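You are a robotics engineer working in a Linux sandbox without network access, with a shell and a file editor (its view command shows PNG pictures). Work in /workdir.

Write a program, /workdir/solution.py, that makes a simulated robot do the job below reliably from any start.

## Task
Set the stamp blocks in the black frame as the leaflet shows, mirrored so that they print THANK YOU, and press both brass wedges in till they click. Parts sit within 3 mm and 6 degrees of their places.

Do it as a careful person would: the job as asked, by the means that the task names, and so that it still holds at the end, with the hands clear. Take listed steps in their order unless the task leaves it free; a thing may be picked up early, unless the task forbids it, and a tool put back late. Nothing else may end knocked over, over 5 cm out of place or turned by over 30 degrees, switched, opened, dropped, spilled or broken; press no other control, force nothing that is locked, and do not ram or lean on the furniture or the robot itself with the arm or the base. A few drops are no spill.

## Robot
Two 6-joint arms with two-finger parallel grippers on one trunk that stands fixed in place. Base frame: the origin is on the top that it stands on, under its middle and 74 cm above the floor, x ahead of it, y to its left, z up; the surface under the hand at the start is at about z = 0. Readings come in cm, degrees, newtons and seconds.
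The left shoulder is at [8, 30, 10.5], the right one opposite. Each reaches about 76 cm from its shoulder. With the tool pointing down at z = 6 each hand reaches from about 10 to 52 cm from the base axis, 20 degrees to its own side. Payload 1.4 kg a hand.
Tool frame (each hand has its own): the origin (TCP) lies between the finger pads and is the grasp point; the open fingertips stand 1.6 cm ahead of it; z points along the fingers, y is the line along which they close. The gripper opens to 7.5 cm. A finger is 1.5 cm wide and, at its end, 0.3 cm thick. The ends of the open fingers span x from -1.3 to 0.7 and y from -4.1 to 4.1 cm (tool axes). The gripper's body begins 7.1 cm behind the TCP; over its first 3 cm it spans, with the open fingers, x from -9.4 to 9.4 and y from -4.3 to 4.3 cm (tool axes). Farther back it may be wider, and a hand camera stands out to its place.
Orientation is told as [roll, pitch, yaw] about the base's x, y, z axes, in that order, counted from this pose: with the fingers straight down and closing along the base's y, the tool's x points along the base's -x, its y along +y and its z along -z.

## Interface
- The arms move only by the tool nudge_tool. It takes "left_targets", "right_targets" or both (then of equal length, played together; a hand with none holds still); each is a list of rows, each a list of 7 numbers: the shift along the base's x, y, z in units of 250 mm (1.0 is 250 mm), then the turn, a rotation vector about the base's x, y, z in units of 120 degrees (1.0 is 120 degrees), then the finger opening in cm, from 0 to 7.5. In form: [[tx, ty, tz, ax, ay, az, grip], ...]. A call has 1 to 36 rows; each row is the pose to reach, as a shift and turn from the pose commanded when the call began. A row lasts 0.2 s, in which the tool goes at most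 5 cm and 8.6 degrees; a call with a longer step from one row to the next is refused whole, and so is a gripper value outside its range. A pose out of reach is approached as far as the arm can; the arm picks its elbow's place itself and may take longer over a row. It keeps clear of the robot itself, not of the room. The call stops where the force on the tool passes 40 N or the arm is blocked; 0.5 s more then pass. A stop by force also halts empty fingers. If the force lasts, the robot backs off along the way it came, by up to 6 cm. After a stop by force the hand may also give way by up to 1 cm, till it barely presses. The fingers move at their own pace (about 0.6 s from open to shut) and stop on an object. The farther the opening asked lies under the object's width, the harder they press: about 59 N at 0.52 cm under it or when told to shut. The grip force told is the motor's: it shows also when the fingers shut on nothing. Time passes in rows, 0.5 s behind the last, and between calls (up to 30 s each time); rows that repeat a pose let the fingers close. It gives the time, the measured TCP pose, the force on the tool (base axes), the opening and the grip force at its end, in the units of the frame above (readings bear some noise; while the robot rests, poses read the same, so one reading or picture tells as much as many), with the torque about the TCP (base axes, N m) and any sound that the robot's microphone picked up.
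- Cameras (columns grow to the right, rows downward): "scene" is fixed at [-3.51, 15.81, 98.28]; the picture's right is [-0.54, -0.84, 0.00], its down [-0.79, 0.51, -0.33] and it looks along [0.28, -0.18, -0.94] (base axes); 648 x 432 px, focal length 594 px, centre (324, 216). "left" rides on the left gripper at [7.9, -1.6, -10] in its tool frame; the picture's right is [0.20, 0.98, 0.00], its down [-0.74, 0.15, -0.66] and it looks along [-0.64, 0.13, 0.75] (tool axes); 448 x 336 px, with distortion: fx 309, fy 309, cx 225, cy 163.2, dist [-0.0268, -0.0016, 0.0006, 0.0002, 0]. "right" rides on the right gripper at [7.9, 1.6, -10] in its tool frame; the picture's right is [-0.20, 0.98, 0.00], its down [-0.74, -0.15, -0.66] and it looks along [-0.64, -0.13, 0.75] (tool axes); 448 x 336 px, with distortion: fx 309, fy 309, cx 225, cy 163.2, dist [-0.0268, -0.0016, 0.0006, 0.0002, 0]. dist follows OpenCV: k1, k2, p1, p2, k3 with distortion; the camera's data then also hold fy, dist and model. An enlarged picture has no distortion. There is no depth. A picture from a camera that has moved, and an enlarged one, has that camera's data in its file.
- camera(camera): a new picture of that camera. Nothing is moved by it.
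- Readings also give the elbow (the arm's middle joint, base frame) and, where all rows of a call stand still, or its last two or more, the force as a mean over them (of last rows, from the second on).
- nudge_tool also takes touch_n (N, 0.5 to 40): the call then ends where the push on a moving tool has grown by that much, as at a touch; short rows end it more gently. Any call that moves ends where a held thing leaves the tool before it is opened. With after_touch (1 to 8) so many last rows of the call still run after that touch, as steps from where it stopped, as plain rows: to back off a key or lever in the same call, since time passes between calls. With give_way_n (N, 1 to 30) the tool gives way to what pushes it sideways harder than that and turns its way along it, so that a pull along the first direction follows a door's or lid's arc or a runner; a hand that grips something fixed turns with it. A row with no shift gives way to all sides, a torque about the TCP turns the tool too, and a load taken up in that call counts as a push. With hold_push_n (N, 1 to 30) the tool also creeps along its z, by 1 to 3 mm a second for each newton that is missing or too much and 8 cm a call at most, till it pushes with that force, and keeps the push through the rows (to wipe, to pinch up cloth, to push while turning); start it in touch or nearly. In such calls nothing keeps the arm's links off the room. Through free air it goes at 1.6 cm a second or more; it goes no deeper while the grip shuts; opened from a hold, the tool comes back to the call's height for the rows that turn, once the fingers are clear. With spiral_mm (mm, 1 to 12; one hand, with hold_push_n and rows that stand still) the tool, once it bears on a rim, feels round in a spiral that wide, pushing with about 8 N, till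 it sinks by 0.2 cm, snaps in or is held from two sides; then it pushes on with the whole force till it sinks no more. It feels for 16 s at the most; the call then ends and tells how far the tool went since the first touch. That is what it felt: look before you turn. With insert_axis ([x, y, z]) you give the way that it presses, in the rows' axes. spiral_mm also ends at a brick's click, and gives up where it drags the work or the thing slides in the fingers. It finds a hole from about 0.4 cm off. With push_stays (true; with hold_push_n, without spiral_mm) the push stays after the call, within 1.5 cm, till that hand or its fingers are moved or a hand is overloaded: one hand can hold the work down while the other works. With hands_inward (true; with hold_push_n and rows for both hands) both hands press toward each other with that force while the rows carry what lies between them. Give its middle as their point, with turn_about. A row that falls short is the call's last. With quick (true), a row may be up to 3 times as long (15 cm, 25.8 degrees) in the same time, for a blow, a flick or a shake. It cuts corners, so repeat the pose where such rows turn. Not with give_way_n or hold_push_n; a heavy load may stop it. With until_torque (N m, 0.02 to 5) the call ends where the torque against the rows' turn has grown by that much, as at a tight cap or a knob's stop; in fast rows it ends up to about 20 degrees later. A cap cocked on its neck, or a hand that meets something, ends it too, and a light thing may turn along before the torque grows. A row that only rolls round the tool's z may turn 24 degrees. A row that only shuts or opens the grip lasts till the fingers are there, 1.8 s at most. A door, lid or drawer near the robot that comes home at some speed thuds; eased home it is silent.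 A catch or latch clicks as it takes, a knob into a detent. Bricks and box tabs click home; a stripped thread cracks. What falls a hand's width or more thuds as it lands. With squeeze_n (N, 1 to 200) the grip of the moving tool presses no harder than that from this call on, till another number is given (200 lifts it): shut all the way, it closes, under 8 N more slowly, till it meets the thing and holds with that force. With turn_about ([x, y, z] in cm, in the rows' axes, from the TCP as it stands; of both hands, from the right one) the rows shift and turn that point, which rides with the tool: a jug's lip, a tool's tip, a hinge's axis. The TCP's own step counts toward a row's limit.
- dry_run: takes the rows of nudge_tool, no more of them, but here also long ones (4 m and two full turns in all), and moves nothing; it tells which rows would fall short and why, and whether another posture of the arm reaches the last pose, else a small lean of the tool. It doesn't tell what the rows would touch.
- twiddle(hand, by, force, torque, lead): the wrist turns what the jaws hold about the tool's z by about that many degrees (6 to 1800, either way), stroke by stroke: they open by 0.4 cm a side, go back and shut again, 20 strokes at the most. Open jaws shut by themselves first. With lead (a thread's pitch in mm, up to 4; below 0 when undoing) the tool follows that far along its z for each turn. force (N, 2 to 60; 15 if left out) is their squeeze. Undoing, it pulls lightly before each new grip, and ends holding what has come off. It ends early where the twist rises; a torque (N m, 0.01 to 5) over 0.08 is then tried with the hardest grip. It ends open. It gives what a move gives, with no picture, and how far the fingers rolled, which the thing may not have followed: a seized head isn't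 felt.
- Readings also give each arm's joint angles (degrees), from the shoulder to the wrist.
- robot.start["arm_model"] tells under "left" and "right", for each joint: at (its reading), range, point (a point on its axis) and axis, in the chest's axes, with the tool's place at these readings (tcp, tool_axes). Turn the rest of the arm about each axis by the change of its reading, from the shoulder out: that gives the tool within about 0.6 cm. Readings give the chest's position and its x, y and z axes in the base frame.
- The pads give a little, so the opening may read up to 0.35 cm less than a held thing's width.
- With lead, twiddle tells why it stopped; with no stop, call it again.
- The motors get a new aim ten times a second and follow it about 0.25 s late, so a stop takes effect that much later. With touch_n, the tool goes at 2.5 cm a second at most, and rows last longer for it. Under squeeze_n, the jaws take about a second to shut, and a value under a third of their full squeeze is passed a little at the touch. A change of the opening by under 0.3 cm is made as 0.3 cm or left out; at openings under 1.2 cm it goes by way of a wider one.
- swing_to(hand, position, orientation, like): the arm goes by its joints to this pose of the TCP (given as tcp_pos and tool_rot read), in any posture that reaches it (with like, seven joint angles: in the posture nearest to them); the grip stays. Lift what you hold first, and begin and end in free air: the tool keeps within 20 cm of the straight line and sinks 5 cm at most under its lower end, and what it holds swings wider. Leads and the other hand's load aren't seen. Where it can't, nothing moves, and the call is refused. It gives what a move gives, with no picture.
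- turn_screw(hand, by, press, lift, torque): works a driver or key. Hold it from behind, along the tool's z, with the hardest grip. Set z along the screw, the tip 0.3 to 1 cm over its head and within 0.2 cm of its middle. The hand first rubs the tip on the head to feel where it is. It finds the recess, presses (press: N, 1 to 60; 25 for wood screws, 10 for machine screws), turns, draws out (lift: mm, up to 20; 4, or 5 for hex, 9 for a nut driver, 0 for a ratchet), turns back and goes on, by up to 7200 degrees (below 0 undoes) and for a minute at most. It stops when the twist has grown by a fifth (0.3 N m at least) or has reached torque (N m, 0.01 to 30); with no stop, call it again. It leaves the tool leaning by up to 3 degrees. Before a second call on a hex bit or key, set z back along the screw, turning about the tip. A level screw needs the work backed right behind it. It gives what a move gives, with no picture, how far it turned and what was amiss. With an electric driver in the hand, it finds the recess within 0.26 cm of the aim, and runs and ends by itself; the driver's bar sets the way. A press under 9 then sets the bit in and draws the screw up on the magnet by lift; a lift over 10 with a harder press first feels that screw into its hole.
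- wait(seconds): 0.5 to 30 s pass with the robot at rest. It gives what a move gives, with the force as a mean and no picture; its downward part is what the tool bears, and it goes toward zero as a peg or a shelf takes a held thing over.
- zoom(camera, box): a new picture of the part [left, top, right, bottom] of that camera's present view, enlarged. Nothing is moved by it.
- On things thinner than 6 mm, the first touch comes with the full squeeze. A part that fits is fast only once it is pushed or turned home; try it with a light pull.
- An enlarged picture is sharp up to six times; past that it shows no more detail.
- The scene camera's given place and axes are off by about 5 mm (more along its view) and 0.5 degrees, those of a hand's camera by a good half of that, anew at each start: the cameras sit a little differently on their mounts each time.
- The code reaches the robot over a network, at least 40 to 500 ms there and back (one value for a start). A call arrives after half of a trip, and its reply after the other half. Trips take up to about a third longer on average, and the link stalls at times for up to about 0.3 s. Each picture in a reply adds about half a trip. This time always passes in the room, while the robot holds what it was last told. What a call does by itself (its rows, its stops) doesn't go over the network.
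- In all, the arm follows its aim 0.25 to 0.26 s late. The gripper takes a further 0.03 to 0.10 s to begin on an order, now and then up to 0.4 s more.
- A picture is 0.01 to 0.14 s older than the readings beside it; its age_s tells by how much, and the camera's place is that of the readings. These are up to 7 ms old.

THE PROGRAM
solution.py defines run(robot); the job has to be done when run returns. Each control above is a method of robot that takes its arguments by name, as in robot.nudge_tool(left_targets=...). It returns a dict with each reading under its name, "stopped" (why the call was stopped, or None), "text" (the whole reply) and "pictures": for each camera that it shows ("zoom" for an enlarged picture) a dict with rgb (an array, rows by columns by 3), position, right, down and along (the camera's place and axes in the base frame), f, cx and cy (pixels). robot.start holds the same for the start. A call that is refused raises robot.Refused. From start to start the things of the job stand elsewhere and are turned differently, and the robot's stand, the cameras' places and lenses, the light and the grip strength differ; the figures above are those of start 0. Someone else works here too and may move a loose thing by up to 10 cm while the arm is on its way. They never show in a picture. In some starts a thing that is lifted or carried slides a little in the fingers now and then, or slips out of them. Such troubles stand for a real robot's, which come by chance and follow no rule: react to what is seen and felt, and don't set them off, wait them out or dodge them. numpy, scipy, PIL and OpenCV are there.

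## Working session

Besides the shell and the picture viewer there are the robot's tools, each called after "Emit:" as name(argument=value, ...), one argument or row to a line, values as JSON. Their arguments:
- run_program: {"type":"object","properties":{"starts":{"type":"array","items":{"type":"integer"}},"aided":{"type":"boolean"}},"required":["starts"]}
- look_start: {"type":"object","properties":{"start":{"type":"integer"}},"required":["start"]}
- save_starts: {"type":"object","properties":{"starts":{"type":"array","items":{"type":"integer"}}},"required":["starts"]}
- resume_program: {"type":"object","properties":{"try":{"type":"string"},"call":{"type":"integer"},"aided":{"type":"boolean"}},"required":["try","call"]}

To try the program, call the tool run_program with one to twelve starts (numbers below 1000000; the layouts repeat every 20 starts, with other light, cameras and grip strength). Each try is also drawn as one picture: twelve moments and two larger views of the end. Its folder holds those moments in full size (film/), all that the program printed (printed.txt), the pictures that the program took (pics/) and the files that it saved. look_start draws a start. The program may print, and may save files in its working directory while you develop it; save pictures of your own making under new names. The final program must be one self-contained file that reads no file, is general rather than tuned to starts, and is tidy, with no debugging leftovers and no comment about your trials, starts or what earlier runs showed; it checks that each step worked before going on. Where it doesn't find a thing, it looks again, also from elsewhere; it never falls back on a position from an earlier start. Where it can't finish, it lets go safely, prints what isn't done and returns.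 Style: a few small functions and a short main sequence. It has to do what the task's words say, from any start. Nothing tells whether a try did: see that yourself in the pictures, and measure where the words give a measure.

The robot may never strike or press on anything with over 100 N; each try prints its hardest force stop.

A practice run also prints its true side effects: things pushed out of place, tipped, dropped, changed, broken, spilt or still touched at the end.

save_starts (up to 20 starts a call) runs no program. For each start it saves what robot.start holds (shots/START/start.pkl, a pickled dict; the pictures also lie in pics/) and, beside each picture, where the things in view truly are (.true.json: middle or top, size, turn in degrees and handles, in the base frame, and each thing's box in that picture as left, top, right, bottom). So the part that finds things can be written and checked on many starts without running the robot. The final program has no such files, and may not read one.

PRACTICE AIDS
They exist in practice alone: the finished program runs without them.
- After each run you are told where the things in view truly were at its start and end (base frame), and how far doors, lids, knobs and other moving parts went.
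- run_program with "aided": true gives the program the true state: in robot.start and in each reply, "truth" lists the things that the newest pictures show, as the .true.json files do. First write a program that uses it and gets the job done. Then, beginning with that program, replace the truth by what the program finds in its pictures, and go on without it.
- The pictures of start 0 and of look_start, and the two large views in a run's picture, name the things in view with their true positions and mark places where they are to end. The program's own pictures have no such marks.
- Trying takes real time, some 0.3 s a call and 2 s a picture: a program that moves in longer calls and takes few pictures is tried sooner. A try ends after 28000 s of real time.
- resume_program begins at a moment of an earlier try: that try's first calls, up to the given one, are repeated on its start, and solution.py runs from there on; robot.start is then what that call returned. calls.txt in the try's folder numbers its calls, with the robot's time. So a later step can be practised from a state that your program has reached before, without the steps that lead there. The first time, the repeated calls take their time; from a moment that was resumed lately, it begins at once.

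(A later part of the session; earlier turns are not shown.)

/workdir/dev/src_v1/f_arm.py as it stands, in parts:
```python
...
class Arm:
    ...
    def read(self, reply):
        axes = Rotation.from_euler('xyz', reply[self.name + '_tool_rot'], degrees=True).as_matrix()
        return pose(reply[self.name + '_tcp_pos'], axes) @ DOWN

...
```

View /workdir/pics/m.png

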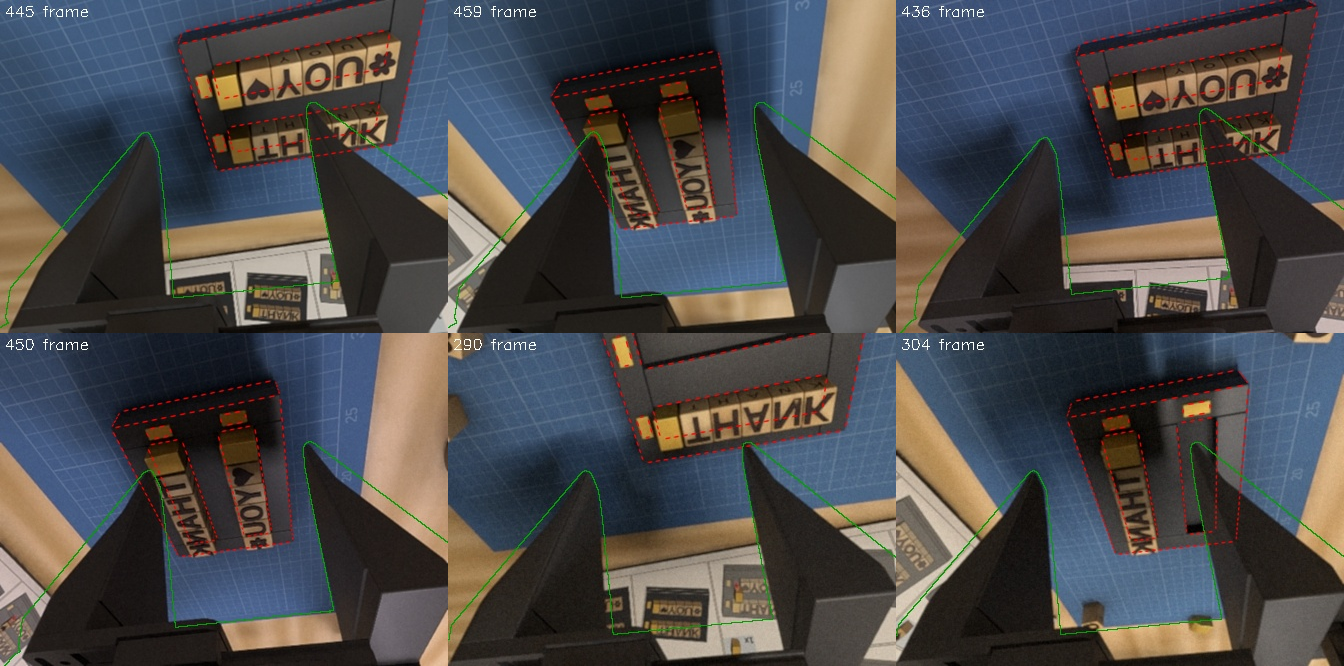

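```bash
cd /workdir; cat runs/019_start14/printed.txt; awk '/==== advance wedge/{c++} c>=1' runs/019_start14/dbg.txt | grep -v -E " at \[| tip \[| reach " | cut -c1-200 | awk '/==== advance wedge/{p=1} /==== lock/{p=0} p'
```

```text
A: the part is not where it was
wedge: the part has slipped out of the fingers
wedge: the part is not where it was
wedge: the part is not where it was
wedge: the part is not where it was
 234   409  ==== advance wedge cpu 42
 234   409    examine wedge [18.6  17.17  1.25] up[ 1.  0. -0.] ev[2.99 2.39 1.97 2.29]
 234   409    take wedge [18.6  17.17  1.25] up[ 1.  0. -0.] ev[2.99 2.39 1.97 2.29]
 234   409     grip left lean -0 pad [0.33 0.   0.  ] axis 2 [-50.  -6. 133.  55.  -0. -38.]
 238   423     measure known m 3.39 sh 1.00 wedge [18.6  17.14  1.25] up[ 1. -0.  0.] ev[4.75 3.71 3.54 3.78] err [-0.    0.02 -0.05] yaw 8/15.0 tilt 90/90
 238   423     grip left lean 0 pad [0.33 0.   0.  ] axis 2 [-50.  -5. 132.  55.  -0. -37.]
 243   436    taken left opening 2.21
 243   436    place (array([17.84, 11.92,  1.25]), array([1., 0., 0.]), 'lean 0')
 243   436    put_down
 244   441     STOPPED stopped in row 4 (left hand): the held thing left the tool; the commanded pose is now the measured one
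 244   441     TROUBLE in nudge the part has slipped out of the fingers
 244   441    examine wedge? [23.72  8.54  1.25] up[ 1. -0.  0.] ev[1.61 1.28 1.37 1.26]
 247   446     measure known m -2.15 sh 0.00 [23.72  8.54  1.25] err [ 0.05  0.06 -0.05] yaw 44/36.0 tilt 90/90
 252   460     measure known m 3.56 sh 1.00 wedge [23.7   8.53  1.25] up[ 1.  0. -0.] ev[3.54 2.21 2.39 2.36] err [ 0.03  0.06 -0.05] yaw -119/36.0 tilt 90/90
 252   460    take wedge [23.7   8.53  1.25] up[ 1.  0. -0.] ev[3.54 2.21 2.39 2.36]
 252   460     grip right lean 50 pad [0.33 0.   0.83] axis 1 [ 75.  11. 127.  -2. -28. -32.]
 255   468     measure new m 1.19 sh 0.77 wedge? [19.13 19.23  1.  ] up[ 1.  -0.2  0.1] ev[ 0.63  0.43 -0.37  0.27] err [ 0.15 -0.   -0.  ] yaw 114/94.0 tilt 83/90
 256   468     measure known m 3.00 sh 0.92 wedge [23.74  8.51  1.25] up[ 1.  0. -0.] ev[4.94 2.85 2.95 3.01] err [ 0.06  0.04 -0.05] yaw -143/36.0 tilt 90/90
 256   468     grip right lean 50 pad [0.33 0.   0.83] axis 1 [ 74.  11. 127.  -2. -29. -33.]
 261   482    taken right opening 1.82
 261   482    place slot
 261   482    insert right lean -40
 264   495     frame sup 4.22 sh 0.53 [-0.01  0.04 -0.15] err [-0.02  0.01  0.  ] yaw -90/-90.0 tilt 0/0
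 265   495     see_load True change [ 0.04  0.01  0.02 -0.07  1.74 -0.04] err [0.02 0.12 0.02] yaw -90/-90.0 tilt 1/1
 272   511    check True wedge TRUE err [ 0.03  0.14 -0.15] yaw -90/-90.0 tilt 0/0
 404   752  ==== advance wedge cpu 84
 404   752    examine wedge? [19.13 19.23  1.  ] up[ 1.  -0.2  0.1] ev[ 0.63  0.43 -0.37  0.27]
 407   756     measure known m 2.94 sh 1.00 wedge? [18.95 19.18  0.99] up[ 0. -1. -0.] ev[1.62 1.   0.81 1.2 ] err [-0.03 -0.05 -0.01] yaw 93/94.0 tilt 90/90
 412   769     measure known m 2.78 sh 1.00 wedge [19.   19.25  0.99] up[-0. -1. -0.] ev[2.73 1.72 1.33 1.7 ] err [ 0.02  0.02 -0.01] yaw 94/94.0 tilt 90/90
 412   769    take wedge [19.   19.25  0.99] up[-0. -1. -0.] ev[2.73 1.72 1.33 1.7 ]
 412   769     grip left lean 54 pad [ 0.33 -0.67  0.  ] axis 2 [  4. -23. 155.  51. -54. -89.]
 415   780     measure new m 1.56 sh 1.00 wedge? [18.76 20.61  1.16] up[0. 0. 1.] ev[0.74 0.61 0.43 0.45] err [-0.2   1.39  0.16] yaw 88/94.0 tilt 0/90
 416   780     measure new m 1.74 sh 0.84 wedge? [18.77 20.62  1.16] up[0. 0. 1.] ev[1.65 1.5  0.87 0.9 ] err [-0.2   1.39  0.16] yaw 88/94.0 tilt 0/90
 417   780     measure known m 1.75 sh 0.49 wedge [19.09 19.1   0.99] up[-0. -1.  0.] ev[3.1  0.72 0.33 0.7 ] err [ 0.11 -0.13 -0.01] yaw 83/94.0 tilt 90/90
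 417   780     grip left lean -40 pad [ 0.33 -0.46 -0.  ] axis 2 [ 13.  -1. 150.  50. -37.  66.]
 421   798     measure known m 2.00 sh 0.81 wedge? [19.   19.23  0.99] up[ 0. -1.  0.] ev[0.65 0.42 0.31 0.36] err [ 0.02 -0.   -0.01] yaw 94/94.0 tilt 90/90
 422   798     measure known m 2.19 sh 0.87 wedge [18.95 19.23  0.99] up[-0. -1. -0.] ev[1.48 0.94 0.69 0.74] err [-0.03 -0.   -0.01] yaw 94/94.0 tilt 90/90
 422   798     TROUBLE in take the part is not where it was
 422   798    examine wedge [18.95 19.23  0.99] up[-0. -1. -0.] ev[1.48 0.94 0.69 0.74]
 422   798    take wedge [18.95 19.23  0.99] up[-0. -1. -0.] ev[1.48 0.94 0.69 0.74]
 422   798     grip left lean 54 pad [ 0.33 -0.67  0.  ] axis 2 [  4. -23. 155.  51. -54. -89.]
 426   815     measure new m 1.60 sh 0.96 wedge? [18.71 20.87  1.16] up[0. 0. 1.] ev[0.8  0.54 0.18 0.35] err [-0.26  1.64  0.16] yaw 98/94.0 tilt 0/90
 427   815     measure known m 2.31 sh 0.53 wedge [18.98 19.34  0.98] up[ 0. -1. -0.] ev[2.33 1.8  1.23 1.27] err [ 0.01  0.11 -0.02] yaw -76/94.0 tilt 90/90
 427   815     grip left lean -0 pad [0. 0. 0.] axis 2 [-44.  -6. 135.  54.  -0. -31.]
 430   826     measure known m 2.28 sh 0.65 wedge? [19.   19.18  0.99] up[-0. -1.  0.] ev[0.93 0.76 0.43 0.68] err [ 0.02 -0.05 -0.01] yaw 93/94.0 tilt 90/90
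 431   826     measure known m 2.57 sh 0.91 wedge? [19.   19.19  0.99] up[-0. -1.  0.] ev[2.16 1.79 1.33 1.69] err [ 0.02 -0.05 -0.01] yaw 94/94.0 tilt 90/90
 431   826     TROUBLE in take the part is not where it was
 431   826    examine wedge? [19.   19.19  0.99] up[-0. -1.  0.] ev[2.16 1.79 1.33 1.69]
 434   832     measure known m 3.03 sh 1.00 wedge [18.98 19.23  0.99] up[ 0. -1. -0.] ev[3.53 2.95 2.06 2.13] err [-0.    0.   -0.01] yaw 93/94.0 tilt 90/90
 434   832    take wedge [18.98 19.23  0.99] up[ 0. -1. -0.] ev[3.53 2.95 2.06 2.13]
 434   832     grip left lean 54 pad [ 0.33 -0.67 -0.  ] axis 2 [  4. -22. 154.  52. -54. -90.]
 437   843     measure new m 1.63 sh 1.00 wedge? [18.62 21.22  1.17] up[-0.  0.  1.] ev[0.94 0.91 0.42 0.55] err [-0.34  1.99  0.17] yaw -82/94.0 tilt 0/90
 438   843     measure known m 2.71 sh 0.53 wedge [18.84 19.56  0.98] up[ 0. -1.  0.] ev[4.63 4.02 3.08 3.15] err [-0.13  0.33 -0.02] yaw 93/94.0 tilt 90/90
 438   843     grip left lean 15 pad [-0.  0. -0.] axis 2 [-35. -20. 144.  49. -12. -50.]
 441   853     measure known m 2.23 sh 0.50 wedge? [19.02 19.24  0.99] up[-0. -1. -0.] ev[0.88 0.61 0.61 0.72] err [ 0.04  0.01 -0.01] yaw 94/94.0 tilt 90/90
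 442   853     measure known m 2.94 sh 0.88 wedge? [19.01 19.21  0.99] up[-0. -1. -0.] ev[1.98 1.6  1.33 1.57] err [ 0.03 -0.02 -0.01] yaw 93/94.0 tilt 90/90
 442   853     TROUBLE in take the part is not where it was
 442   853    examine wedge? [19.01 19.21  0.99] up[-0. -1. -0.] ev[1.98 1.6  1.33 1.57]
 445   863     measure known m 2.99 sh 1.00 wedge [19.   19.21  0.99] up[ 0. -1. -0.] ev[3.49 2.62 1.74 2.06] err [ 0.02 -0.02 -0.01] yaw 94/94.0 tilt 90/90
 445   863    take wedge [19.   19.21  0.99] up[ 0. -1. -0.] ev[3.49 2.62 1.74 2.06]
 445   863     grip left lean 54 pad [ 0.33 -0.67  0.  ] axis 2 [  4. -23. 154.  52. -53. -89.]
 448   876     measure new m 1.58 sh 1.00 wedge? [18.68 21.1   1.17] up[0. 0. 1.] ev[0.78 0.65 0.38 0.53] err [-0.29  1.87  0.17] yaw 99/94.0 tilt 0/90
 449   876     measure known m 2.50 sh 0.44 wedge [18.89 19.57  0.99] up[ 0. -1.  0.] ev[4.28 3.4  2.47 2.87] err [-0.09  0.34 -0.01] yaw 93/94.0 tilt 90/90
 449   876     grip left lean -15 pad [-0.  0. -0.] axis 2 [-52.   5. 128.  62.   8. -33.]
 452   886     measure known m -0.03 sh 1.00 [18.68 21.1   1.17] err [-0.34  1.66  0.15] yaw 94/94.0 tilt 0/90
 453   886     measure known m 2.64 sh 1.00 wedge [19.01 19.17  0.99] up[ 0. -1. -0.] ev[5.58 4.3  3.39 3.8 ] err [ 0.03 -0.06 -0.01] yaw 94/94.0 tilt 90/90
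 453   886     grip left lean -15 pad [-0.16 -0.58  0.  ] axis 2 [-53.   5. 126.  63.   8. -32.]
 458   901    taken left opening 2.18
 458   901    place (array([33.9 ,  6.06,  1.59]), array([ 0., -1.,  0.]), 'lean -15')
 458   901    put_down
 461   909     see_load True change [ 0.1  -0.18  0.16 -0.09  0.72 -0.14] err [ 0.03 -0.05 -0.13] yaw 29/30.0 tilt 90/90
 467   918     measure known m 3.08 sh 1.00 wedge [33.89  5.8   1.59] up[-0. -1. -0.] ev[7.01 5.38 4.43 4.76] err [-0.01 -0.16 -0.01] yaw 30/30.0 tilt 90/90
 467   918    examine wedge [33.89  5.8   1.59] up[-0. -1. -0.] ev[7.01 5.38 4.43 4.76]
 467   918    take wedge [33.89  5.8   1.59] up[-0. -1. -0.] ev[7.01 5.38 4.43 4.76]
 467   918     grip left lean 50 pad [-0.   -0.39  0.46] axis 0 [-32.   1. 139.  -4. -21. -17.]
 470   930     measure known m 2.83 sh 1.00 wedge [33.94  5.89  1.58] up[ 0. -1.  0.] ev[8.21 6.47 5.22 5.06] err [ 0.04 -0.07 -0.02] yaw 30/30.0 tilt 90/90
 470   930     grip left lean 50 pad [ 0.   -0.39  0.46] axis 0 [-32.   1. 139.  -4. -21. -18.]
 475   943    taken left opening 1.22
 475   943    place (array([25.84, 11.99,  1.75]), array([0., 0., 1.]), 'lean -40')
 475   943    put_down
 479   956     see_load True change [-0.01 -0.17  0.04 -0.18 -0.22  0.02] err [ 0.03  0.04 -0.16] yaw 179/180.0 tilt 2/1
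 485   966     measure known m 2.72 sh 1.00 wedge [25.8  11.92  1.75] up[-0.  0.  1.] ev[9.23 7.53 5.94 5.7 ] err [ 0.06  0.13 -0.05] yaw 180/-180.0 tilt 0/0
 485   966    examine wedge [25.8  11.92  1.75] up[-0.  0.  1.] ev[9.23 7.53 5.94 5.7 ]
 485   966    take wedge [25.8  11.92  1.75] up[-0.  0.  1.] ev[9.23 7.53 5.94 5.7 ]
 485   966     grip right lean 30 pad [0.33 0.   0.83] axis 1 [ 70.  37.  76.  55. -27. -71.]
 489   979     measure known m 3.21 sh 1.00 wedge [25.76 11.82  1.75] up[0. 0. 1.] ev[10.85  8.56  6.44  7.01] err [ 0.01  0.03 -0.05] yaw 179/-180.0 tilt 0/0
 489   979     grip right lean 30 pad [0.33 0.   0.83] axis 1 [ 70.  37.  76.  56. -27. -72.]
 497   992    taken right opening 1.82
 497   992    place slot
 497   992    insert right lean 30
 499   998     frame sup 2.24 sh 0.64 [ 0.   -0.02  0.08] err [-0.04 -0.09  0.  ] yaw -90/-90.0 tilt 0/0
 500   998     see_load True change [ 0.03 -0.04 -0.11  0.2   0.21 -0.08] err [-0.05  0.04 -0.02] yaw -90/-90.0 tilt 0/0
 508  1014    check True wedge TRUE err [ 0.02  0.05 -0.15] yaw -90/-89.0 tilt 0/0
```

```bash
cd /workdir && for f in runs/01[579]_start?/dbg.txt runs/01[579]_start1?/dbg.txt; do python3 - $f <<'E'
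import sys
L=open(sys.argv[1]).read().splitlines(); g=t=None; adv=None
for l in L:
    w=l.split()
    if len(w)<3: continue
    if w[2]=='grip': g=l
    if w[2]=='take': t=l
    if w[2]=='taken': tk=l
    if 'slipped' in l: print(sys.argv[1].split('/')[1], ' '.join(t.split()[3:12]), '|', ' '.join(g.split()[3:13]), '|', ' '.join(tk.split()[:6]), '|', w[0], w[1])
E
done; grep -h "taken" -B3 runs/019_start?/dbg.txt runs/019_start1?/dbg.txt runs/017_*/dbg.txt| grep -c taken; cat runs/019_start101/printed.txt | uniq -c; cat runs/019_start100/printed.txt | uniq -c
```

```text
015_start0 wedge [36.16 14.02 1.25] up[ 1. -0. -0.] ev[5.57 | right lean -37 pad [0.33 0. 0.79] axis 1 [ | 191 374 taken left opening 1.85 | 208 408
015_start5 wedge [ 26.68 -18.37 1.75] up[-0. 0. 1.] ev[6.13 | right lean -38 pad [0.33 0. 0.83] axis 1 [ | 386 647 taken right opening 1.89 | 387 648
017_start5 wedge [26.27 18.09 1.12] up[0.8 0.6 0. ] ev[1.7 | left lean 25 pad [0.33 0.16 0. ] axis 2 | 503 838 taken right opening 1.89 | 534 898
017_start8 wedge [26.38 21.15 1.25] up[ 1. 0. -0.] ev[3.07 | left lean 0 pad [ 0.33 -0. -0. ] axis | 223 412 taken left opening 1.86 | 227 422
019_start13 wedge [ 27.76 -18.72 1.25] up[ 1. -0. -0.] | right lean -36 pad [0.33 0. 0.76] axis 1 [ | 452 1008 taken right opening 1.86 | 470 1060
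019_start14 wedge [18.6 17.17 1.25] up[ 1. 0. -0.] ev[2.99 | left lean 0 pad [0.33 0. 0. ] axis 2 | 243 436 taken left opening 2.21 | 244 441
019_start19 wedge [26.83 21.45 1.25] up[ 1. -0. -0.] ev[4.43 | left lean -0 pad [ 0.33 0. -0. ] axis | 224 509 taken left opening 1.85 | 225 515
376
      1 K: dropped
      1 N: dropped
      2 N: it was not found
      1 A: dropped
      1 A: it was not found
      1 H: dropped
      3 H: it was not found
      1 T: dropped
      1 wedge: dropped
      1 flower: dropped
      1 flower: it was not found
      1 K: dropped
      1 N: dropped
      1 A: dropped
      1 A: the part is not where it was
      1 H: dropped
      1 T: dropped
      1 wedge: dropped
      1 wedge: the part did not go into the channel
      1 flower: dropped
```

```bash
cd /workdir && grep -v -E " at \[| tip \[| reach " runs/019_start101/dbg.txt | cut -c1-190 | awk '/DROP|slipped/{c++} c>=1' | head -130; cat dev/x_drop.py
```

```text
  96   209     DROP
  97   210     TROUBLE in insert dropped
  97   210    survey
 103   218     measure new m 1.63 sh 0.82 K [33.31 -0.35  3.2 ] up[ 0.1 -0.7  0.7] ev[2.27 0.49 0.   0.  ] err [-0.03 -0.04  0.08] yaw 90/-90.0 tilt 42/44
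 103   218    examine K [33.31 -0.35  3.2 ] up[ 0.1 -0.7  0.7] ev[2.27 0.49 0.   0.  ]
 103   218    take K [33.31 -0.35  3.2 ] up[ 0.1 -0.7  0.7] ev[2.27 0.49 0.   0.  ]
 103   218     grip left lean -4 pad [0. 0. 0.] axis 0 [-42.  36.  76.  65.  -6.  42.]
 106   230     measure new m -0.19 sh 0.92 [33.81 -6.86  3.  ] err [ 0.09 -6.37  0.36] yaw 90/-90.0 tilt 92/44
 107   230     measure known m 2.12 sh 0.85 K [33.21 -0.33  3.35] up[-0.  -0.7  0.7] ev[4.19 0.47 0.   0.  ] err [-0.12 -0.03  0.22] yaw -90/-90.0 tilt 46/44
 107   230     grip left lean 4 pad [ 0. -0. -0.] axis 0 [-45.  33.  78.  63.  -0.  45.]
 114   248    taken left opening 1.52
 114   248    place (array([41.5,  0.5,  1.8]), array([0., 0., 1.]), 'lean 50')
 114   248    put_down
 117   256     see_load False change [0. 0. 0. 0. 0. 0.] err [-0.32  0.21  0.11] yaw -150/-150.0 tilt 0/3
 123   268     measure known m 1.99 sh 1.00 K [41.63  0.28  1.8 ] up[ 0. -0.  1.] ev[5.93 0.65 0.   0.  ] err [ 0.03 -0.02 -0.  ] yaw -149/-150.0 tilt 0/0
 123   268    examine K [41.63  0.28  1.8 ] up[ 0. -0.  1.] ev[5.93 0.65 0.   0.  ]
 123   268    take K [41.63  0.28  1.8 ] up[ 0. -0.  1.] ev[5.93 0.65 0.   0.  ]
 123   268     grip right lean 15 pad [ 0.34 -0.    0.88] axis 1 [ 41.  43.  64.  60.  -4. -11.]
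 127   279     measure new m 0.80 sh 0.40 [45.27 20.67  1.4 ] err [ 0.02 -0.31  0.24] yaw 175/-13.0 tilt 74/69
 128   279     measure known m 3.19 sh 1.00 K [41.64  0.31  1.8 ] up[-0. -0.  1.] ev[8.17 1.14 0.   0.  ] err [ 0.04  0.01 -0.  ] yaw -150/-150.0 tilt 0/0
 128   279     grip right lean 15 pad [0.34 0.   0.88] axis 1 [ 41.  43.  64.  60.  -4. -12.]
 133   291    taken right opening 1.89
 133   291    place slot
 133   291    insert right lean 15
 135   295     frame sup 3.43 sh 0.35 [ 0.02 -0.07  0.08] err [ 0.01 -0.02  0.  ] yaw -90/-90.0 tilt 0/0
 136   295     see_load True change [ 0.01  0.09  0.07  0.05  0.07 -0.03] err [-0.03 -0.05  0.01] yaw -90/-90.0 tilt 1/0
 145   316    check True K TRUE err [-0.04 -0.07  0.  ] yaw -90/-90.0 tilt 0/0
 145   316  ==== advance N cpu 37
 145   316    examine N? [ 39.75 -20.21   1.8 ] up[ 0. -0.  1.] ev[4.21 4.2  0.   0.  ]
 148   320     measure known m 3.42 sh 1.00 N [ 39.71 -20.18   1.8 ] up[ 0. -0.  1.] ev[6.3  4.64 0.   0.  ] err [0.01 0.02 0.  ] yaw -46/135.0 tilt 0/0
 148   320    take N [ 39.71 -20.18   1.8 ] up[ 0. -0.  1.] ev[6.3  4.64 0.   0.  ]
 148   320     grip right lean 30 pad [0.48 0.   0.88] axis 1 [ 26.  15. 109.  48. -30. -70.]
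 151   329     measure known m 2.91 sh 1.00 N [ 39.69 -20.14   1.8 ] up[-0. -0.  1.] ev[8.34 6.63 0.   0.  ] err [-0.01  0.06 -0.  ] yaw 134/135.0 tilt 0/0
 151   329     grip right lean 30 pad [0.48 0.   0.88] axis 1 [ 26.  15. 109.  48. -30. -70.]
 159   344    taken right opening 1.89
 159   344    place slot
 159   344    insert right lean 30
 161   352     frame sup 3.66 sh 0.33 [-0.02 -0.02 -0.06] err [-0.   -0.04  0.  ] yaw -90/-90.0 tilt 0/0
 162   352     see_load True change [-0.04  0.09 -0.01  0.14  0.89  0.01] err [-0.01 -0.12  0.08] yaw -90/-90.0 tilt 1/0
 163   356     DROP
 164   358     TROUBLE in insert dropped
 164   358    survey
 172   373     measure new m 1.10 sh 0.78 [32.94 -0.26  3.  ] err [ 0.01  0.11 -0.16] yaw 86/-90.0 tilt 46/44
 184   407     measure new m -0.88 sh 1.00 [  8.23 -29.97   1.4 ] err [-26.53  -9.44  -1.1 ] yaw 148/125.0 tilt 90/0
 185   407     measure new m -0.13 sh 1.00 [  8.28 -33.97   1.4 ] err [-27.48 -12.54  -0.6 ] yaw 150/125.0 tilt 0/0
 195   433     measure new m 0.58 sh 0.37 [ 2.31 32.9   1.4 ] err [-24.93  13.12  -1.1 ] yaw -81/-53.0 tilt 90/0
 196   433     measure new m -0.39 sh 1.00 [-0.68 24.6   1.4 ] err [-22.28  11.33  -0.9 ] yaw 170/8.0 tilt 90/0
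 197   433     measure new m -1.97 sh 1.00 [ 4.57 24.06  1.4 ] err [-16.46  11.13  -0.9 ] yaw 22/8.0 tilt 90/0
 200   440     measure new m -0.05 sh 1.00 [ 2.85 26.9   1.4 ] err [-17.91  13.64  -0.9 ] yaw 96/8.0 tilt 90/0
 202   447    TROUBLE in advance it was not found
 202   447    survey
 219   491     measure new m 0.83 sh 0.41 [33.13 -0.34  3.  ] err [ 0.13  0.11 -0.16] yaw 90/-90.0 tilt 44/44
 230   514     measure new m 0.18 sh 0.68 [ -0.67 -34.33   1.4 ] err [-35.98 -12.42  -0.9 ] yaw 110/125.0 tilt 90/0
 231   514     measure new m -0.64 sh 1.00 [  3.79 -31.91   1.4 ] err [-31.28 -11.55  -0.9 ] yaw 76/125.0 tilt 90/0
 231   514    TROUBLE in advance it was not found
 231   514    survey
 234   520     measure new m 1.42 sh 0.85 N? [32.99 -0.33  3.2 ] up[-0.1  0.7  0.7] ev[1.47 1.39 0.   0.  ] err [ 0.16  0.08 -0.07] yaw 95/-90.0 tilt 136/44
 234   520    examine N? [32.99 -0.33  3.2 ] up[-0.1  0.7  0.7] ev[1.47 1.39 0.   0.  ]
 237   526     measure known m 2.15 sh 0.81 N [33.03 -0.46  3.16] up[-0.   0.7  0.7] ev[3.63 1.86 0.   0.  ] err [ 0.06 -0.06  0.04] yaw 90/-90.0 tilt 42/44
 237   526    take N [33.03 -0.46  3.16] up[-0.   0.7  0.7] ev[3.63 1.86 0.   0.  ]
 237   526     grip left lean 12 pad [0.   0.3  0.52] axis 0 [-47.  27.  86.  56.   6.  47.]
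 241   541     measure new m 1.02 sh 0.68 wedge? [45.31 21.74  1.15] up[-0.9 -0.2  0.3] ev[ 0.49  0.36 -0.12 -0.35] err [-0.09 -0.26  0.15] yaw 178/-13.0 tilt 73/69
 242   541     measure known m 2.10 sh 0.81 N [32.98 -0.42  3.16] up[0.  0.7 0.7] ev[5.66 3.81 0.   0.  ] err [ 0.01 -0.01  0.04] yaw -90/-90.0 tilt 44/44
 242   541     grip left lean 14 pad [0.   0.3  0.52] axis 0 [-48.  25.  90.  53.   7.  47.]
 248   558    taken left opening 1.49
 248   558    place (array([35.5, 14.5,  1.8]), array([0., 0., 1.]), 'lean -30')
 248   558    put_down
 251   566     measure new m 0.06 sh 0.65 [39.44 24.03  1.4 ] err [-5.82  2.26 -0.2 ] yaw 144/-13.0 tilt 90/69
 252   566     see_load True change [ 0.03  0.2   0.06  0.03 -0.13  0.08] err [0.03 0.01 0.2 ] yaw -30/-30.0 tilt 0/1
 258   579     measure known m 2.37 sh 1.00 N [35.6  14.66  1.8 ] up[0. 0. 1.] ev[7.74 5.88 0.   0.  ] err [0.   0.06 0.  ] yaw -31/-31.0 tilt 0/0
 258   579    examine N [35.6  14.66  1.8 ] up[0. 0. 1.] ev[7.74 5.88 0.   0.  ]
 258   579    take N [35.6  14.66  1.8 ] up[0. 0. 1.] ev[7.74 5.88 0.   0.  ]
 258   579     grip left lean 0 pad [-0.  -0.   0.6] axis 1 [-27.  23.  97.  58.  -2.  -4.]
 261   586     measure known m 2.43 sh 0.86 wedge? [45.28 21.96  1.2 ] up[ 0.9 -0.2  0.3] ev[1.46 0.99 0.33 0.13] err [-0.12 -0.04  0.2 ] yaw -9/-13.0 tilt 71/69
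 262   586     measure known m 3.29 sh 1.00 N [35.62 14.64  1.8 ] up[ 0. -0.  1.] ev[9.95 8.08 0.   0.  ] err [ 0.02  0.04 -0.  ] yaw -31/-31.0 tilt 0/0
 262   586     grip left lean 0 pad [ 0.  -0.   0.6] axis 1 [-27.  23.  97.  58.  -2.  -4.]
 269   601    taken left opening 1.92
 269   601    place slot
 269   601    insert left lean -0
 271   605     frame sup 3.77 sh 0.57 [-0.01  0.07 -0.08] err [-0.02  0.03  0.  ] yaw -90/-90.0 tilt 0/0
 272   605     see_load True change [-0.11  0.19 -0.1  -0.39  0.24  0.14] err [-0.09  0.02  0.12] yaw -90/-91.0 tilt 0/0
 280   625    check True N TRUE err [0.04 0.06 0.  ] yaw -90/-91.0 tilt 0/0
 280   625  ==== advance A cpu 70
 280   625    examine A [46.08 15.25  1.2 ] up[-0. -0.  1.] ev[2.18 1.   0.   0.  ]
 280   625    take A [46.08 15.25  1.2 ] up[-0. -0.  1.] ev[2.18 1.   0.   0.  ]
 280   625     grip left lean 0 pad [ 0.  -0.   0.6] axis 0 [-13.  39.  75.  65.  -2.  62.]
 283   634     measure known m 2.39 sh 0.77 wedge [45.38 21.83  1.22] up[ 0.9 -0.2  0.4] ev[2.57 1.65 1.34 0.97] err [-0.02 -0.17  0.22] yaw -13/-13.0 tilt 68/69
 284   634     measure known m 2.57 sh 1.00 A [46.07 15.32  1.2 ] up[-0. -0.  1.] ev[4.3 1.5 0.  0. ] err [0.07 0.02 0.  ] yaw 139/139.0 tilt 0/0
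 284   634     grip left lean 0 pad [-0.   0.   0.6] axis 0 [-13.  38.  75.  65.  -2.  63.]
 292   652    taken left opening 1.49
 292   652    place (array([35.5, 14.5,  1.8]), array([0., 0., 1.]), 'lean -0')
 292   652    put_down
 295   660     see_load True change [ 0.17  0.21 -0.02 -0.21  1.28  0.25] err [0.01 0.01 0.03] yaw -0/-1.0 tilt 2/1
 301   672     measure known m 3.23 sh 1.00 A [35.09 14.59  1.81] up[-0.  0.  1.] ev[6.45 2.22 0.   0.  ] err [-0.01 -0.01  0.01] yaw -1/0.0 tilt 0/0
 301   672    examine A [35.09 14.59  1.81] up[-0.  0.  1.] ev[6.45 2.22 0.   0.  ]
 301   672    take A [35.09 14.59  1.81] up[-0.  0.  1.] ev[6.45 2.22 0.   0.  ]
 301   672     grip left lean -0 pad [ 0.  -0.   0.6] axis 1 [-23.  22.  99.  57.  -2.  23.]
 304   679     measure new m 1.19 sh 0.60 [45.04 21.71  1.4 ] err [ 0.11 -0.1   0.14] yaw 165/-13.0 tilt 78/69
 305   679     measure known m 3.19 sh 1.00 A [35.11 14.62  1.81] up[-0. -0.  1.] ev[8.65 3.05 0.   0.  ] err [0.01 0.02 0.01] yaw -0/0.0 tilt 0/0
 305   679     grip left lean -0 pad [ 0.  -0.   0.6] axis 1 [-23.  21.  99.  57.  -3.  23.]
 310   691    taken left opening 1.89
 310   691    place slot
 310   691    insert left lean 0
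 312   697     frame sup 2.52 sh 0.53 [0.   0.04 0.03] err [-0.01  0.07  0.  ] yaw -90/-90.0 tilt 0/0
 313   697     see_load True change [-0.04  0.21 -0.05 -0.29 -0.4   0.18] err [-0.06  0.05  0.04] yaw -90/-91.0 tilt 1/1
 314   701     DROP
 315   703     TROUBLE in insert dropped
 315   703    survey
 331   740     measure new m -0.16 sh 1.00 [ 5.2  26.92  1.4 ] err [-20.56   7.73  -0.6 ] yaw 120/-53.0 tilt 0/0
 335   752     measure new m 0.84 sh 0.51 [33.61 -3.19  3.  ] err [ 0.13  0.14 -0.15] yaw 90/-90.0 tilt 41/42
 336   752     measure new m 0.76 sh 0.53 [33.32 -3.25  3.  ] err [0.02 0.04 0.05] yaw 90/-90.0 tilt 40/42
 339   758     measure known m 3.37 sh 1.00 O [ 40.15 -24.8    1.8 ] up[-0.  0.  1.] ev[4.36 3.89 0.   0.  ] err [ 0.05 -0.    0.  ] yaw 131/131.0 tilt 0/0
 344   769     measure new m 1.68 sh 0.48 [33.39 -3.33  3.  ] err [-0.   -0.01  0.05] yaw 90/-90.0 tilt 41/42
 347   775     measure new m -0.03 sh 0.68 [  8.7  -30.48   1.4 ] err [-25.66  -9.42  -0.9 ] yaw -3/125.0 tilt 90/0
 347   775    TROUBLE in advance it was not found
 347   775    survey
 350   781     measure new m 1.41 sh 0.83 A [33.35 -3.37  3.18] up[-0.  -0.6  0.8] ev[1.68 0.2  0.   0.  ] err [0.02 0.03 0.06] yaw 90/-90.0 tilt 40/42
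 350   781    examine A [33.35 -3.37  3.18] up[-0.  -0.6  0.8] ev[1.68 0.2  0.   0.  ]
 350   781    take A [33.35 -3.37  3.18] up[-0.  -0.6  0.8] ev[1.68 0.2  0.   0.  ]
 350   781     grip right lean 10 pad [ 0. -0.  0.] axis 0 [ 43.  27.  88.  58.  -7. -44.]
 353   790     measure new m -0.19 sh 0.64 [29.31 -6.66  3.  ] err [-4.75 -2.93  0.66] yaw -97/-90.0 tilt 51/42
 354   790     measure new m -1.63 sh 0.98 [33.49 -6.79  3.  ] err [-1.19 -1.76  0.37] yaw -179/-90.0 tilt 47/42
 355   790     measure known m 2.18 sh 0.91 A [33.26 -3.35  3.38] up[ 0.  -0.6  0.8] ev[3.44 0.43 0.   0.  ] err [-0.08  0.05  0.27] yaw 90/-90.0 tilt 35/42
 355   790     grip right lean 5 pad [-0.  0.  0.] axis 0 [ 42.  32.  80.  67.  -5. -43.]
 363   809    taken right opening 1.52
 363   809    place (array([ 39.5, -11.5,   1.8]), array([0., 0., 1.]), 'lean 40')
 363   809    put_down
 366   813     measure new m 1.73 sh 1.00 U [41.95 -5.3   1.8 ] up[-0. -0.  1.] ev[ 3.4  -0.09  0.    0.  ] err [-0.05  0.   -0.  ] yaw 130/131.0 tilt 0/0
 367   813     see_load True change [-0.09  0.07  0.11  0.05  1.19 -0.02] err [-0.1   0.02  0.11] yaw -90/-90.0 tilt 2/7
 373   826     measure known m 2.90 sh 1.00 A [ 39.45 -11.74   1.8 ] up[ 0. -0.  1.] ev[5.83 0.97 0.   0.  ] err [ 0.15  0.06 -0.  ] yaw -89/-90.0 tilt 0/0

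exec(open('/workdir/dev/dbg.py').read())
import os
_st = int(os.getcwd().split('start')[-1]); _rng = np.random.default_rng(_st); _sink = sink; _drops = []
def sink(arm, slot, tool, way):
    if 100 <= _st < 200 and len(_drops) < 7 and _drops.count(id(slot)) < 1:
        _drops.append(id(slot)); T = tool(*_rng.uniform([-.3, -2, 2.8, -10], [3, 2, 4.5, 10]))
        arm.reach(T, .5); _log('DROP'); part = arm.load; arm.load = None; arm.set_grip(4.5); arm.room.forget(part); raise Trouble('dropped')
    return _sink(arm, slot, tool, way)
```

```bash
cd /workdir/dev && cat t_plan7.py; cat t_p5.py; grep -n -E "flower" ../runs/019_start6/dbg.txt | head -5; grep -v -E " at \[| tip \[| reach " ../runs/019_start6/dbg.txt | awk '/==== advance flower/{p=1} p' | cut -c1-230 | head -40
```

```text
from t_plan6 import *
from t_col import recs
import json
def rebuild(run,st):
    S=pickle.load(open(f'/workdir/shots/{st}/start.pkl','rb')); r=R(); r.start=S
    RR=[x for x in recs(f'../runs/{run}/views.pkl')]; F=[x for x in RR if x['kind']=='find']
    room=Room(F[0]['mat']); room.frame=F[-1]['frame']; arms=[Arm(r,n,room) for n in ('left','right')]
    files=sorted(glob.glob(f'../runs/{run}/pics/*zoom.json')); J=[json.load(open(f)) for f in files]
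    calls=[int(l.split()[0]) for l in open(f'../runs/{run}/calls.txt') if 'zoom' in l]; assert len(calls)==len(J),(len(calls),len(J)); J=dict(zip(calls,J))
    for x in RR:
        j=J[x['call']]; P=pose(j['position'],Rotation.from_matrix(np.array([j['right'],j['down'],j['along']]).T).as_matrix())
        for arm in arms:
            q=backward(inv(arm.foot)@P@inv(arm.mount))
            if joint_room(q)>-2:
                keep=(arm.calibration.state.copy(),arm.calibration.covariance.copy()); arm.note(P@inv(arm.mount))
                if apart(arm.calibration.camera(q),x['pose'])<(1 if getattr(arm,'n',0)>6 else 5) and (getattr(arm,'n',0)>6 or P[1,3]*arm.side>0) and arm.calibration.learn(x['pose'],np.diag([.1]*3+[.3]*3)**2): arm.n=getattr(arm,'n',0)+1
    for P,h in F[-1]['hiders'][1:]: room.parts.append(Part(WEDGE if h[0]<.7 else BLOCK,P))
    p=Part(WEDGE if F[-1]['known'][0] else BLOCK,F[-1]['known'][1]); room.parts.append(p)
    return room,arms,p
if __name__=='__main__':
    room,arms,p=rebuild('019_start6',6); print(p.place,[a.n for a in arms]); print(arms[1].calibration.state)
    sq=GRIPS[p.shape][0]; sk=(sq@SKEWS[:,None]).reshape(-1,4,4); rng=np.random.default_rng(0)
    sh=(sk@pose(np.array([[-.5,0,0],[.5,0,0],[-.9,0,0],[.9,0,0],[0,0,-.2]]))[:,None]).reshape(-1,4,4); c=cover(sh,p.shape)
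    top=p.place+Z*(np.abs(p.pose[2,:3])@p.shape.half); n=20000
    off=(rng.uniform(-1,1,(n,3))*(p.shape.half-.3))@p.pose[:3,:3].T*[1,1,0]
    T=pose(top+off)@turn(Z,rng.uniform(-180,180,n))@turn(Y,rng.uniform(0,50,n))@turn(Z,rng.uniform(-180,180,n))@DOWN@pose([-.07,0,-TIP])
    for arm in arms: print([best(arm,p,G,op) for G,op in ((sq,None),(sk,None),(np.r_[sk,sh[c>.45]],None),(np.r_[sk,sh[c>.25]],None),(inv(p.pose)@T,0))])
from t_plan import *
if __name__=='__main__':
    for st,o in zip((2,6,10,11),Pool(2).map(one,(2,6,10,11))): print(st,' | '.join(x[0]+' %.0fs'%x[2] for x in o[0]))
191: 266   590  ==== advance flower cpu 61
254: 549  1338     measure known m 0.81 sh 1.00 flower [  8.47 -18.46   1.21] up[ 0.   1.  -0.2] ev[  1.71   1.69 -27.93 -23.56] err [0.27 0.13 0.23] yaw 99/97.0 tilt 79/90
255: 549  1338    take flower [  8.47 -18.46   1.21] up[ 0.   1.  -0.2] ev[  1.71   1.69 -27.93 -23.56]
257: 552  1348     measure known m 1.58 sh 1.00 flower [  8.38 -18.58   1.  ] up[ 0.  1. -0.] ev[  2.58   2.56 -27.93 -23.56] err [0.18 0.01 0.  ] yaw 98/97.0 tilt 90/90
261: 554  1357    examine flower [  8.38 -18.58   1.  ] up[ 0.  1. -0.] ev[  2.58   2.56 -27.93 -23.56]
 266   590  ==== advance flower cpu 61
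 266   590    examine None? [  8.41 -18.56   1.  ] up[-0. -1.  0.] ev[ 0.    0.   -1.7  -1.89]
 269   595     measure known m 1.51 sh 0.77 None? [  8.42 -18.61   1.  ] up[-0. -1. -0.] ev[ 0.    0.   -2.17 -2.42] err [ 0.02 -0.05  0.  ] yaw 97/97.0 tilt 90/90
 272   603     measure known m 2.31 sh 1.00 None? [  8.39 -18.59   1.  ] up[-0.  1. -0.] ev[ 1.13  1.12 -2.42 -2.17] err [-0.01 -0.02  0.  ] yaw 97/97.0 tilt 90/90
 276   614     measure known m 2.14 sh 1.00 None? [  8.41 -18.66   1.  ] up[-0.  1.  0.] ev[ 1.13  1.12 -4.28 -3.85] err [ 0.01 -0.09  0.  ] yaw -83/97.0 tilt 90/90
 276   614    survey
 285   631     measure new m -0.38 sh 1.00 [19.6  -6.94  1.4 ] err [1.17 4.19 1.9 ] yaw 89/-51.0 tilt 21/0
 318   721    examine None? [  8.41 -18.66   1.  ] up[-0.  1.  0.] ev[ 1.13  1.12 -4.28 -3.85]
 321   729     measure known m 2.24 sh 1.00 None? [  8.44 -18.53   1.  ] up[0. 1. 0.] ev[ 1.13  1.12 -4.8  -4.25] err [0.05 0.03 0.  ] yaw -83/97.0 tilt 90/90
 325   741     measure known m 2.16 sh 1.00 None? [  8.41 -18.65   1.  ] up[-0.  1.  0.] ev[ 1.13  1.12 -6.   -5.11] err [ 0.01 -0.08  0.  ] yaw -83/97.0 tilt 90/90
 328   745     measure known m 1.49 sh 1.00 None? [  8.47 -18.62   1.  ] up[0. 1. 0.] ev[ 1.13  1.12 -7.78 -6.74] err [ 0.07 -0.06  0.  ] yaw -82/97.0 tilt 90/90
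 328   745    take None? [  8.47 -18.62   1.  ] up[0. 1. 0.] ev[ 1.13  1.12 -7.78 -6.74]
 328   745     grip left lean -22 pad [ 0.03  0.58 -0.16] axis 0 [-77.  35.  85.  42. -16.  91.]
 332   763     measure known m 1.32 sh 1.00 None? [  8.38 -18.57   1.  ] up[0. 1. 0.] ev[ 1.13  1.12 -7.78 -6.74] err [-0.02 -0.01  0.  ] yaw -83/97.0 tilt 90/90
 332   763     grip left lean -22 pad [ 0.03  0.58 -0.16] axis 0 [-78.  35.  85.  42. -15.  90.]
 334   771      TEXT left hand out of reach, approached as far as the arm can: row 2 (row 2: the arm would meet the robot's body; short by 1.2 cm and 0.0 degrees)
 334   771      TROUBLE in nudge the hand was stopped
 334   771    examine None? [  8.38 -18.57   1.  ] up[0. 1. 0.] ev[ 1.13  1.12 -7.78 -6.74]
 338   784     measure known m 1.80 sh 1.00 None? [  8.36 -18.62   1.  ] up[0. 1. 0.] ev[ 1.13  1.12 -7.78 -6.74] err [-0.04 -0.06  0.  ] yaw -82/97.0 tilt 90/90
 342   797     measure known m 2.25 sh 1.00 None? [  8.46 -18.59   1.  ] up[-0.  1.  0.] ev[ 1.13  1.12 -9.6  -8.43] err [ 0.06 -0.02  0.  ] yaw -83/97.0 tilt 90/90
 345   803     measure known m 2.20 sh 1.00 None? [  8.4  -18.65   1.  ] up[-0.  1.  0.] ev[  1.13   1.12 -11.43  -9.82] err [ 0.   -0.09  0.  ] yaw -83/97.0 tilt 90/90
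 345   803    survey
 365   853     measure new m -0.63 sh 0.81 [ 35.83 -17.54   1.4 ] err [3.93 9.72 0.2 ] yaw 91/135.0 tilt 90/90
 381   893     measure new m -1.47 sh 0.61 [19.22 -7.06  1.4 ] err [-4.36 -0.04  0.  ] yaw 90/-89.0 tilt 23/0
 389   913    examine None? [  8.4  -18.65   1.  ] up[-0.  1.  0.] ev[  1.13   1.12 -11.43  -9.82]
 393   923     measure known m 1.77 sh 1.00 None? [  8.41 -18.57   1.  ] up[ 0.  1. -0.] ev[  1.13   1.12 -11.43  -9.82] err [ 0.01 -0.    0.  ] yaw -83/97.0 tilt 90/90
 396   930     measure known m 1.98 sh 1.00 None? [  8.44 -18.65   1.  ] up[-0.  1.  0.] ev[  1.13   1.12 -13.34 -11.49] err [ 0.04 -0.09 -0.  ] yaw -83/97.0 tilt 90/90
 399   935     measure known m 1.95 sh 1.00 None? [  8.42 -18.65   1.  ] up[ 0.  1. -0.] ev[  1.13   1.12 -15.15 -13.03] err [ 0.02 -0.09  0.  ] yaw -83/97.0 tilt 90/90
 399   935    take None? [  8.42 -18.65   1.  ] up[ 0.  1. -0.] ev[  1.13   1.12 -15.15 -13.03]
 399   935     grip left lean 42 pad [ 0.03  0.46 -0.39] axis 0 [-78.  37.  80.  50. -41. -97.]
 404   958     measure new m -0.40 sh 1.00 [  9.77 -18.98   1.4 ] err [2.47 1.11 0.59] yaw 138/97.0 tilt 71/90
 405   958     measure known m 1.34 sh 1.00 None? [  8.54 -18.56   1.  ] up[ 0.  1. -0.] ev[  1.13   1.12 -17.11 -14.74] err [ 0.14 -0.    0.  ] yaw -82/97.0 tilt 90/90
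 405   958     grip left lean 42 pad [ 0.03  0.46 -0.39] axis 0 [-78.  37.  81.  49. -41. -96.]
 407   968      TEXT left hand out of reach, approached as far as the arm can: row 1 (row 1: the arm would meet the robot's body; short by 0.3 cm and 1.0 degrees)
 407   968      TROUBLE in nudge the hand was stopped
 407   968    examine None? [  8.54 -18.56   1.  ] up[ 0.  1. -0.] ev[  1.13   1.12 -17.11 -14.74]
 412   984     measure known m 2.26 sh 1.00 None? [  8.43 -18.63   1.  ] up[-0.  1.  0.] ev[  1.13   1.12 -18.86 -16.32] err [ 0.03 -0.06  0.  ] yaw -83/97.0 tilt 90/90
 415   990     measure known m 2.34 sh 1.00 None? [  8.44 -18.57   1.  ] up[ 0.  1. -0.] ev[  1.13   1.12 -19.28 -16.63] err [ 0.04 -0.01  0.  ] yaw -83/97.0 tilt 90/90
 418   996     measure known m 1.58 sh 1.00 None? [  8.38 -18.6    1.  ] up[ 0.  1. -0.] ev[  1.13   1.12 -19.28 -16.63] err [-0.02 -0.04 -0.  ] yaw -83/97.0 tilt 90/90
 418   996    survey
```

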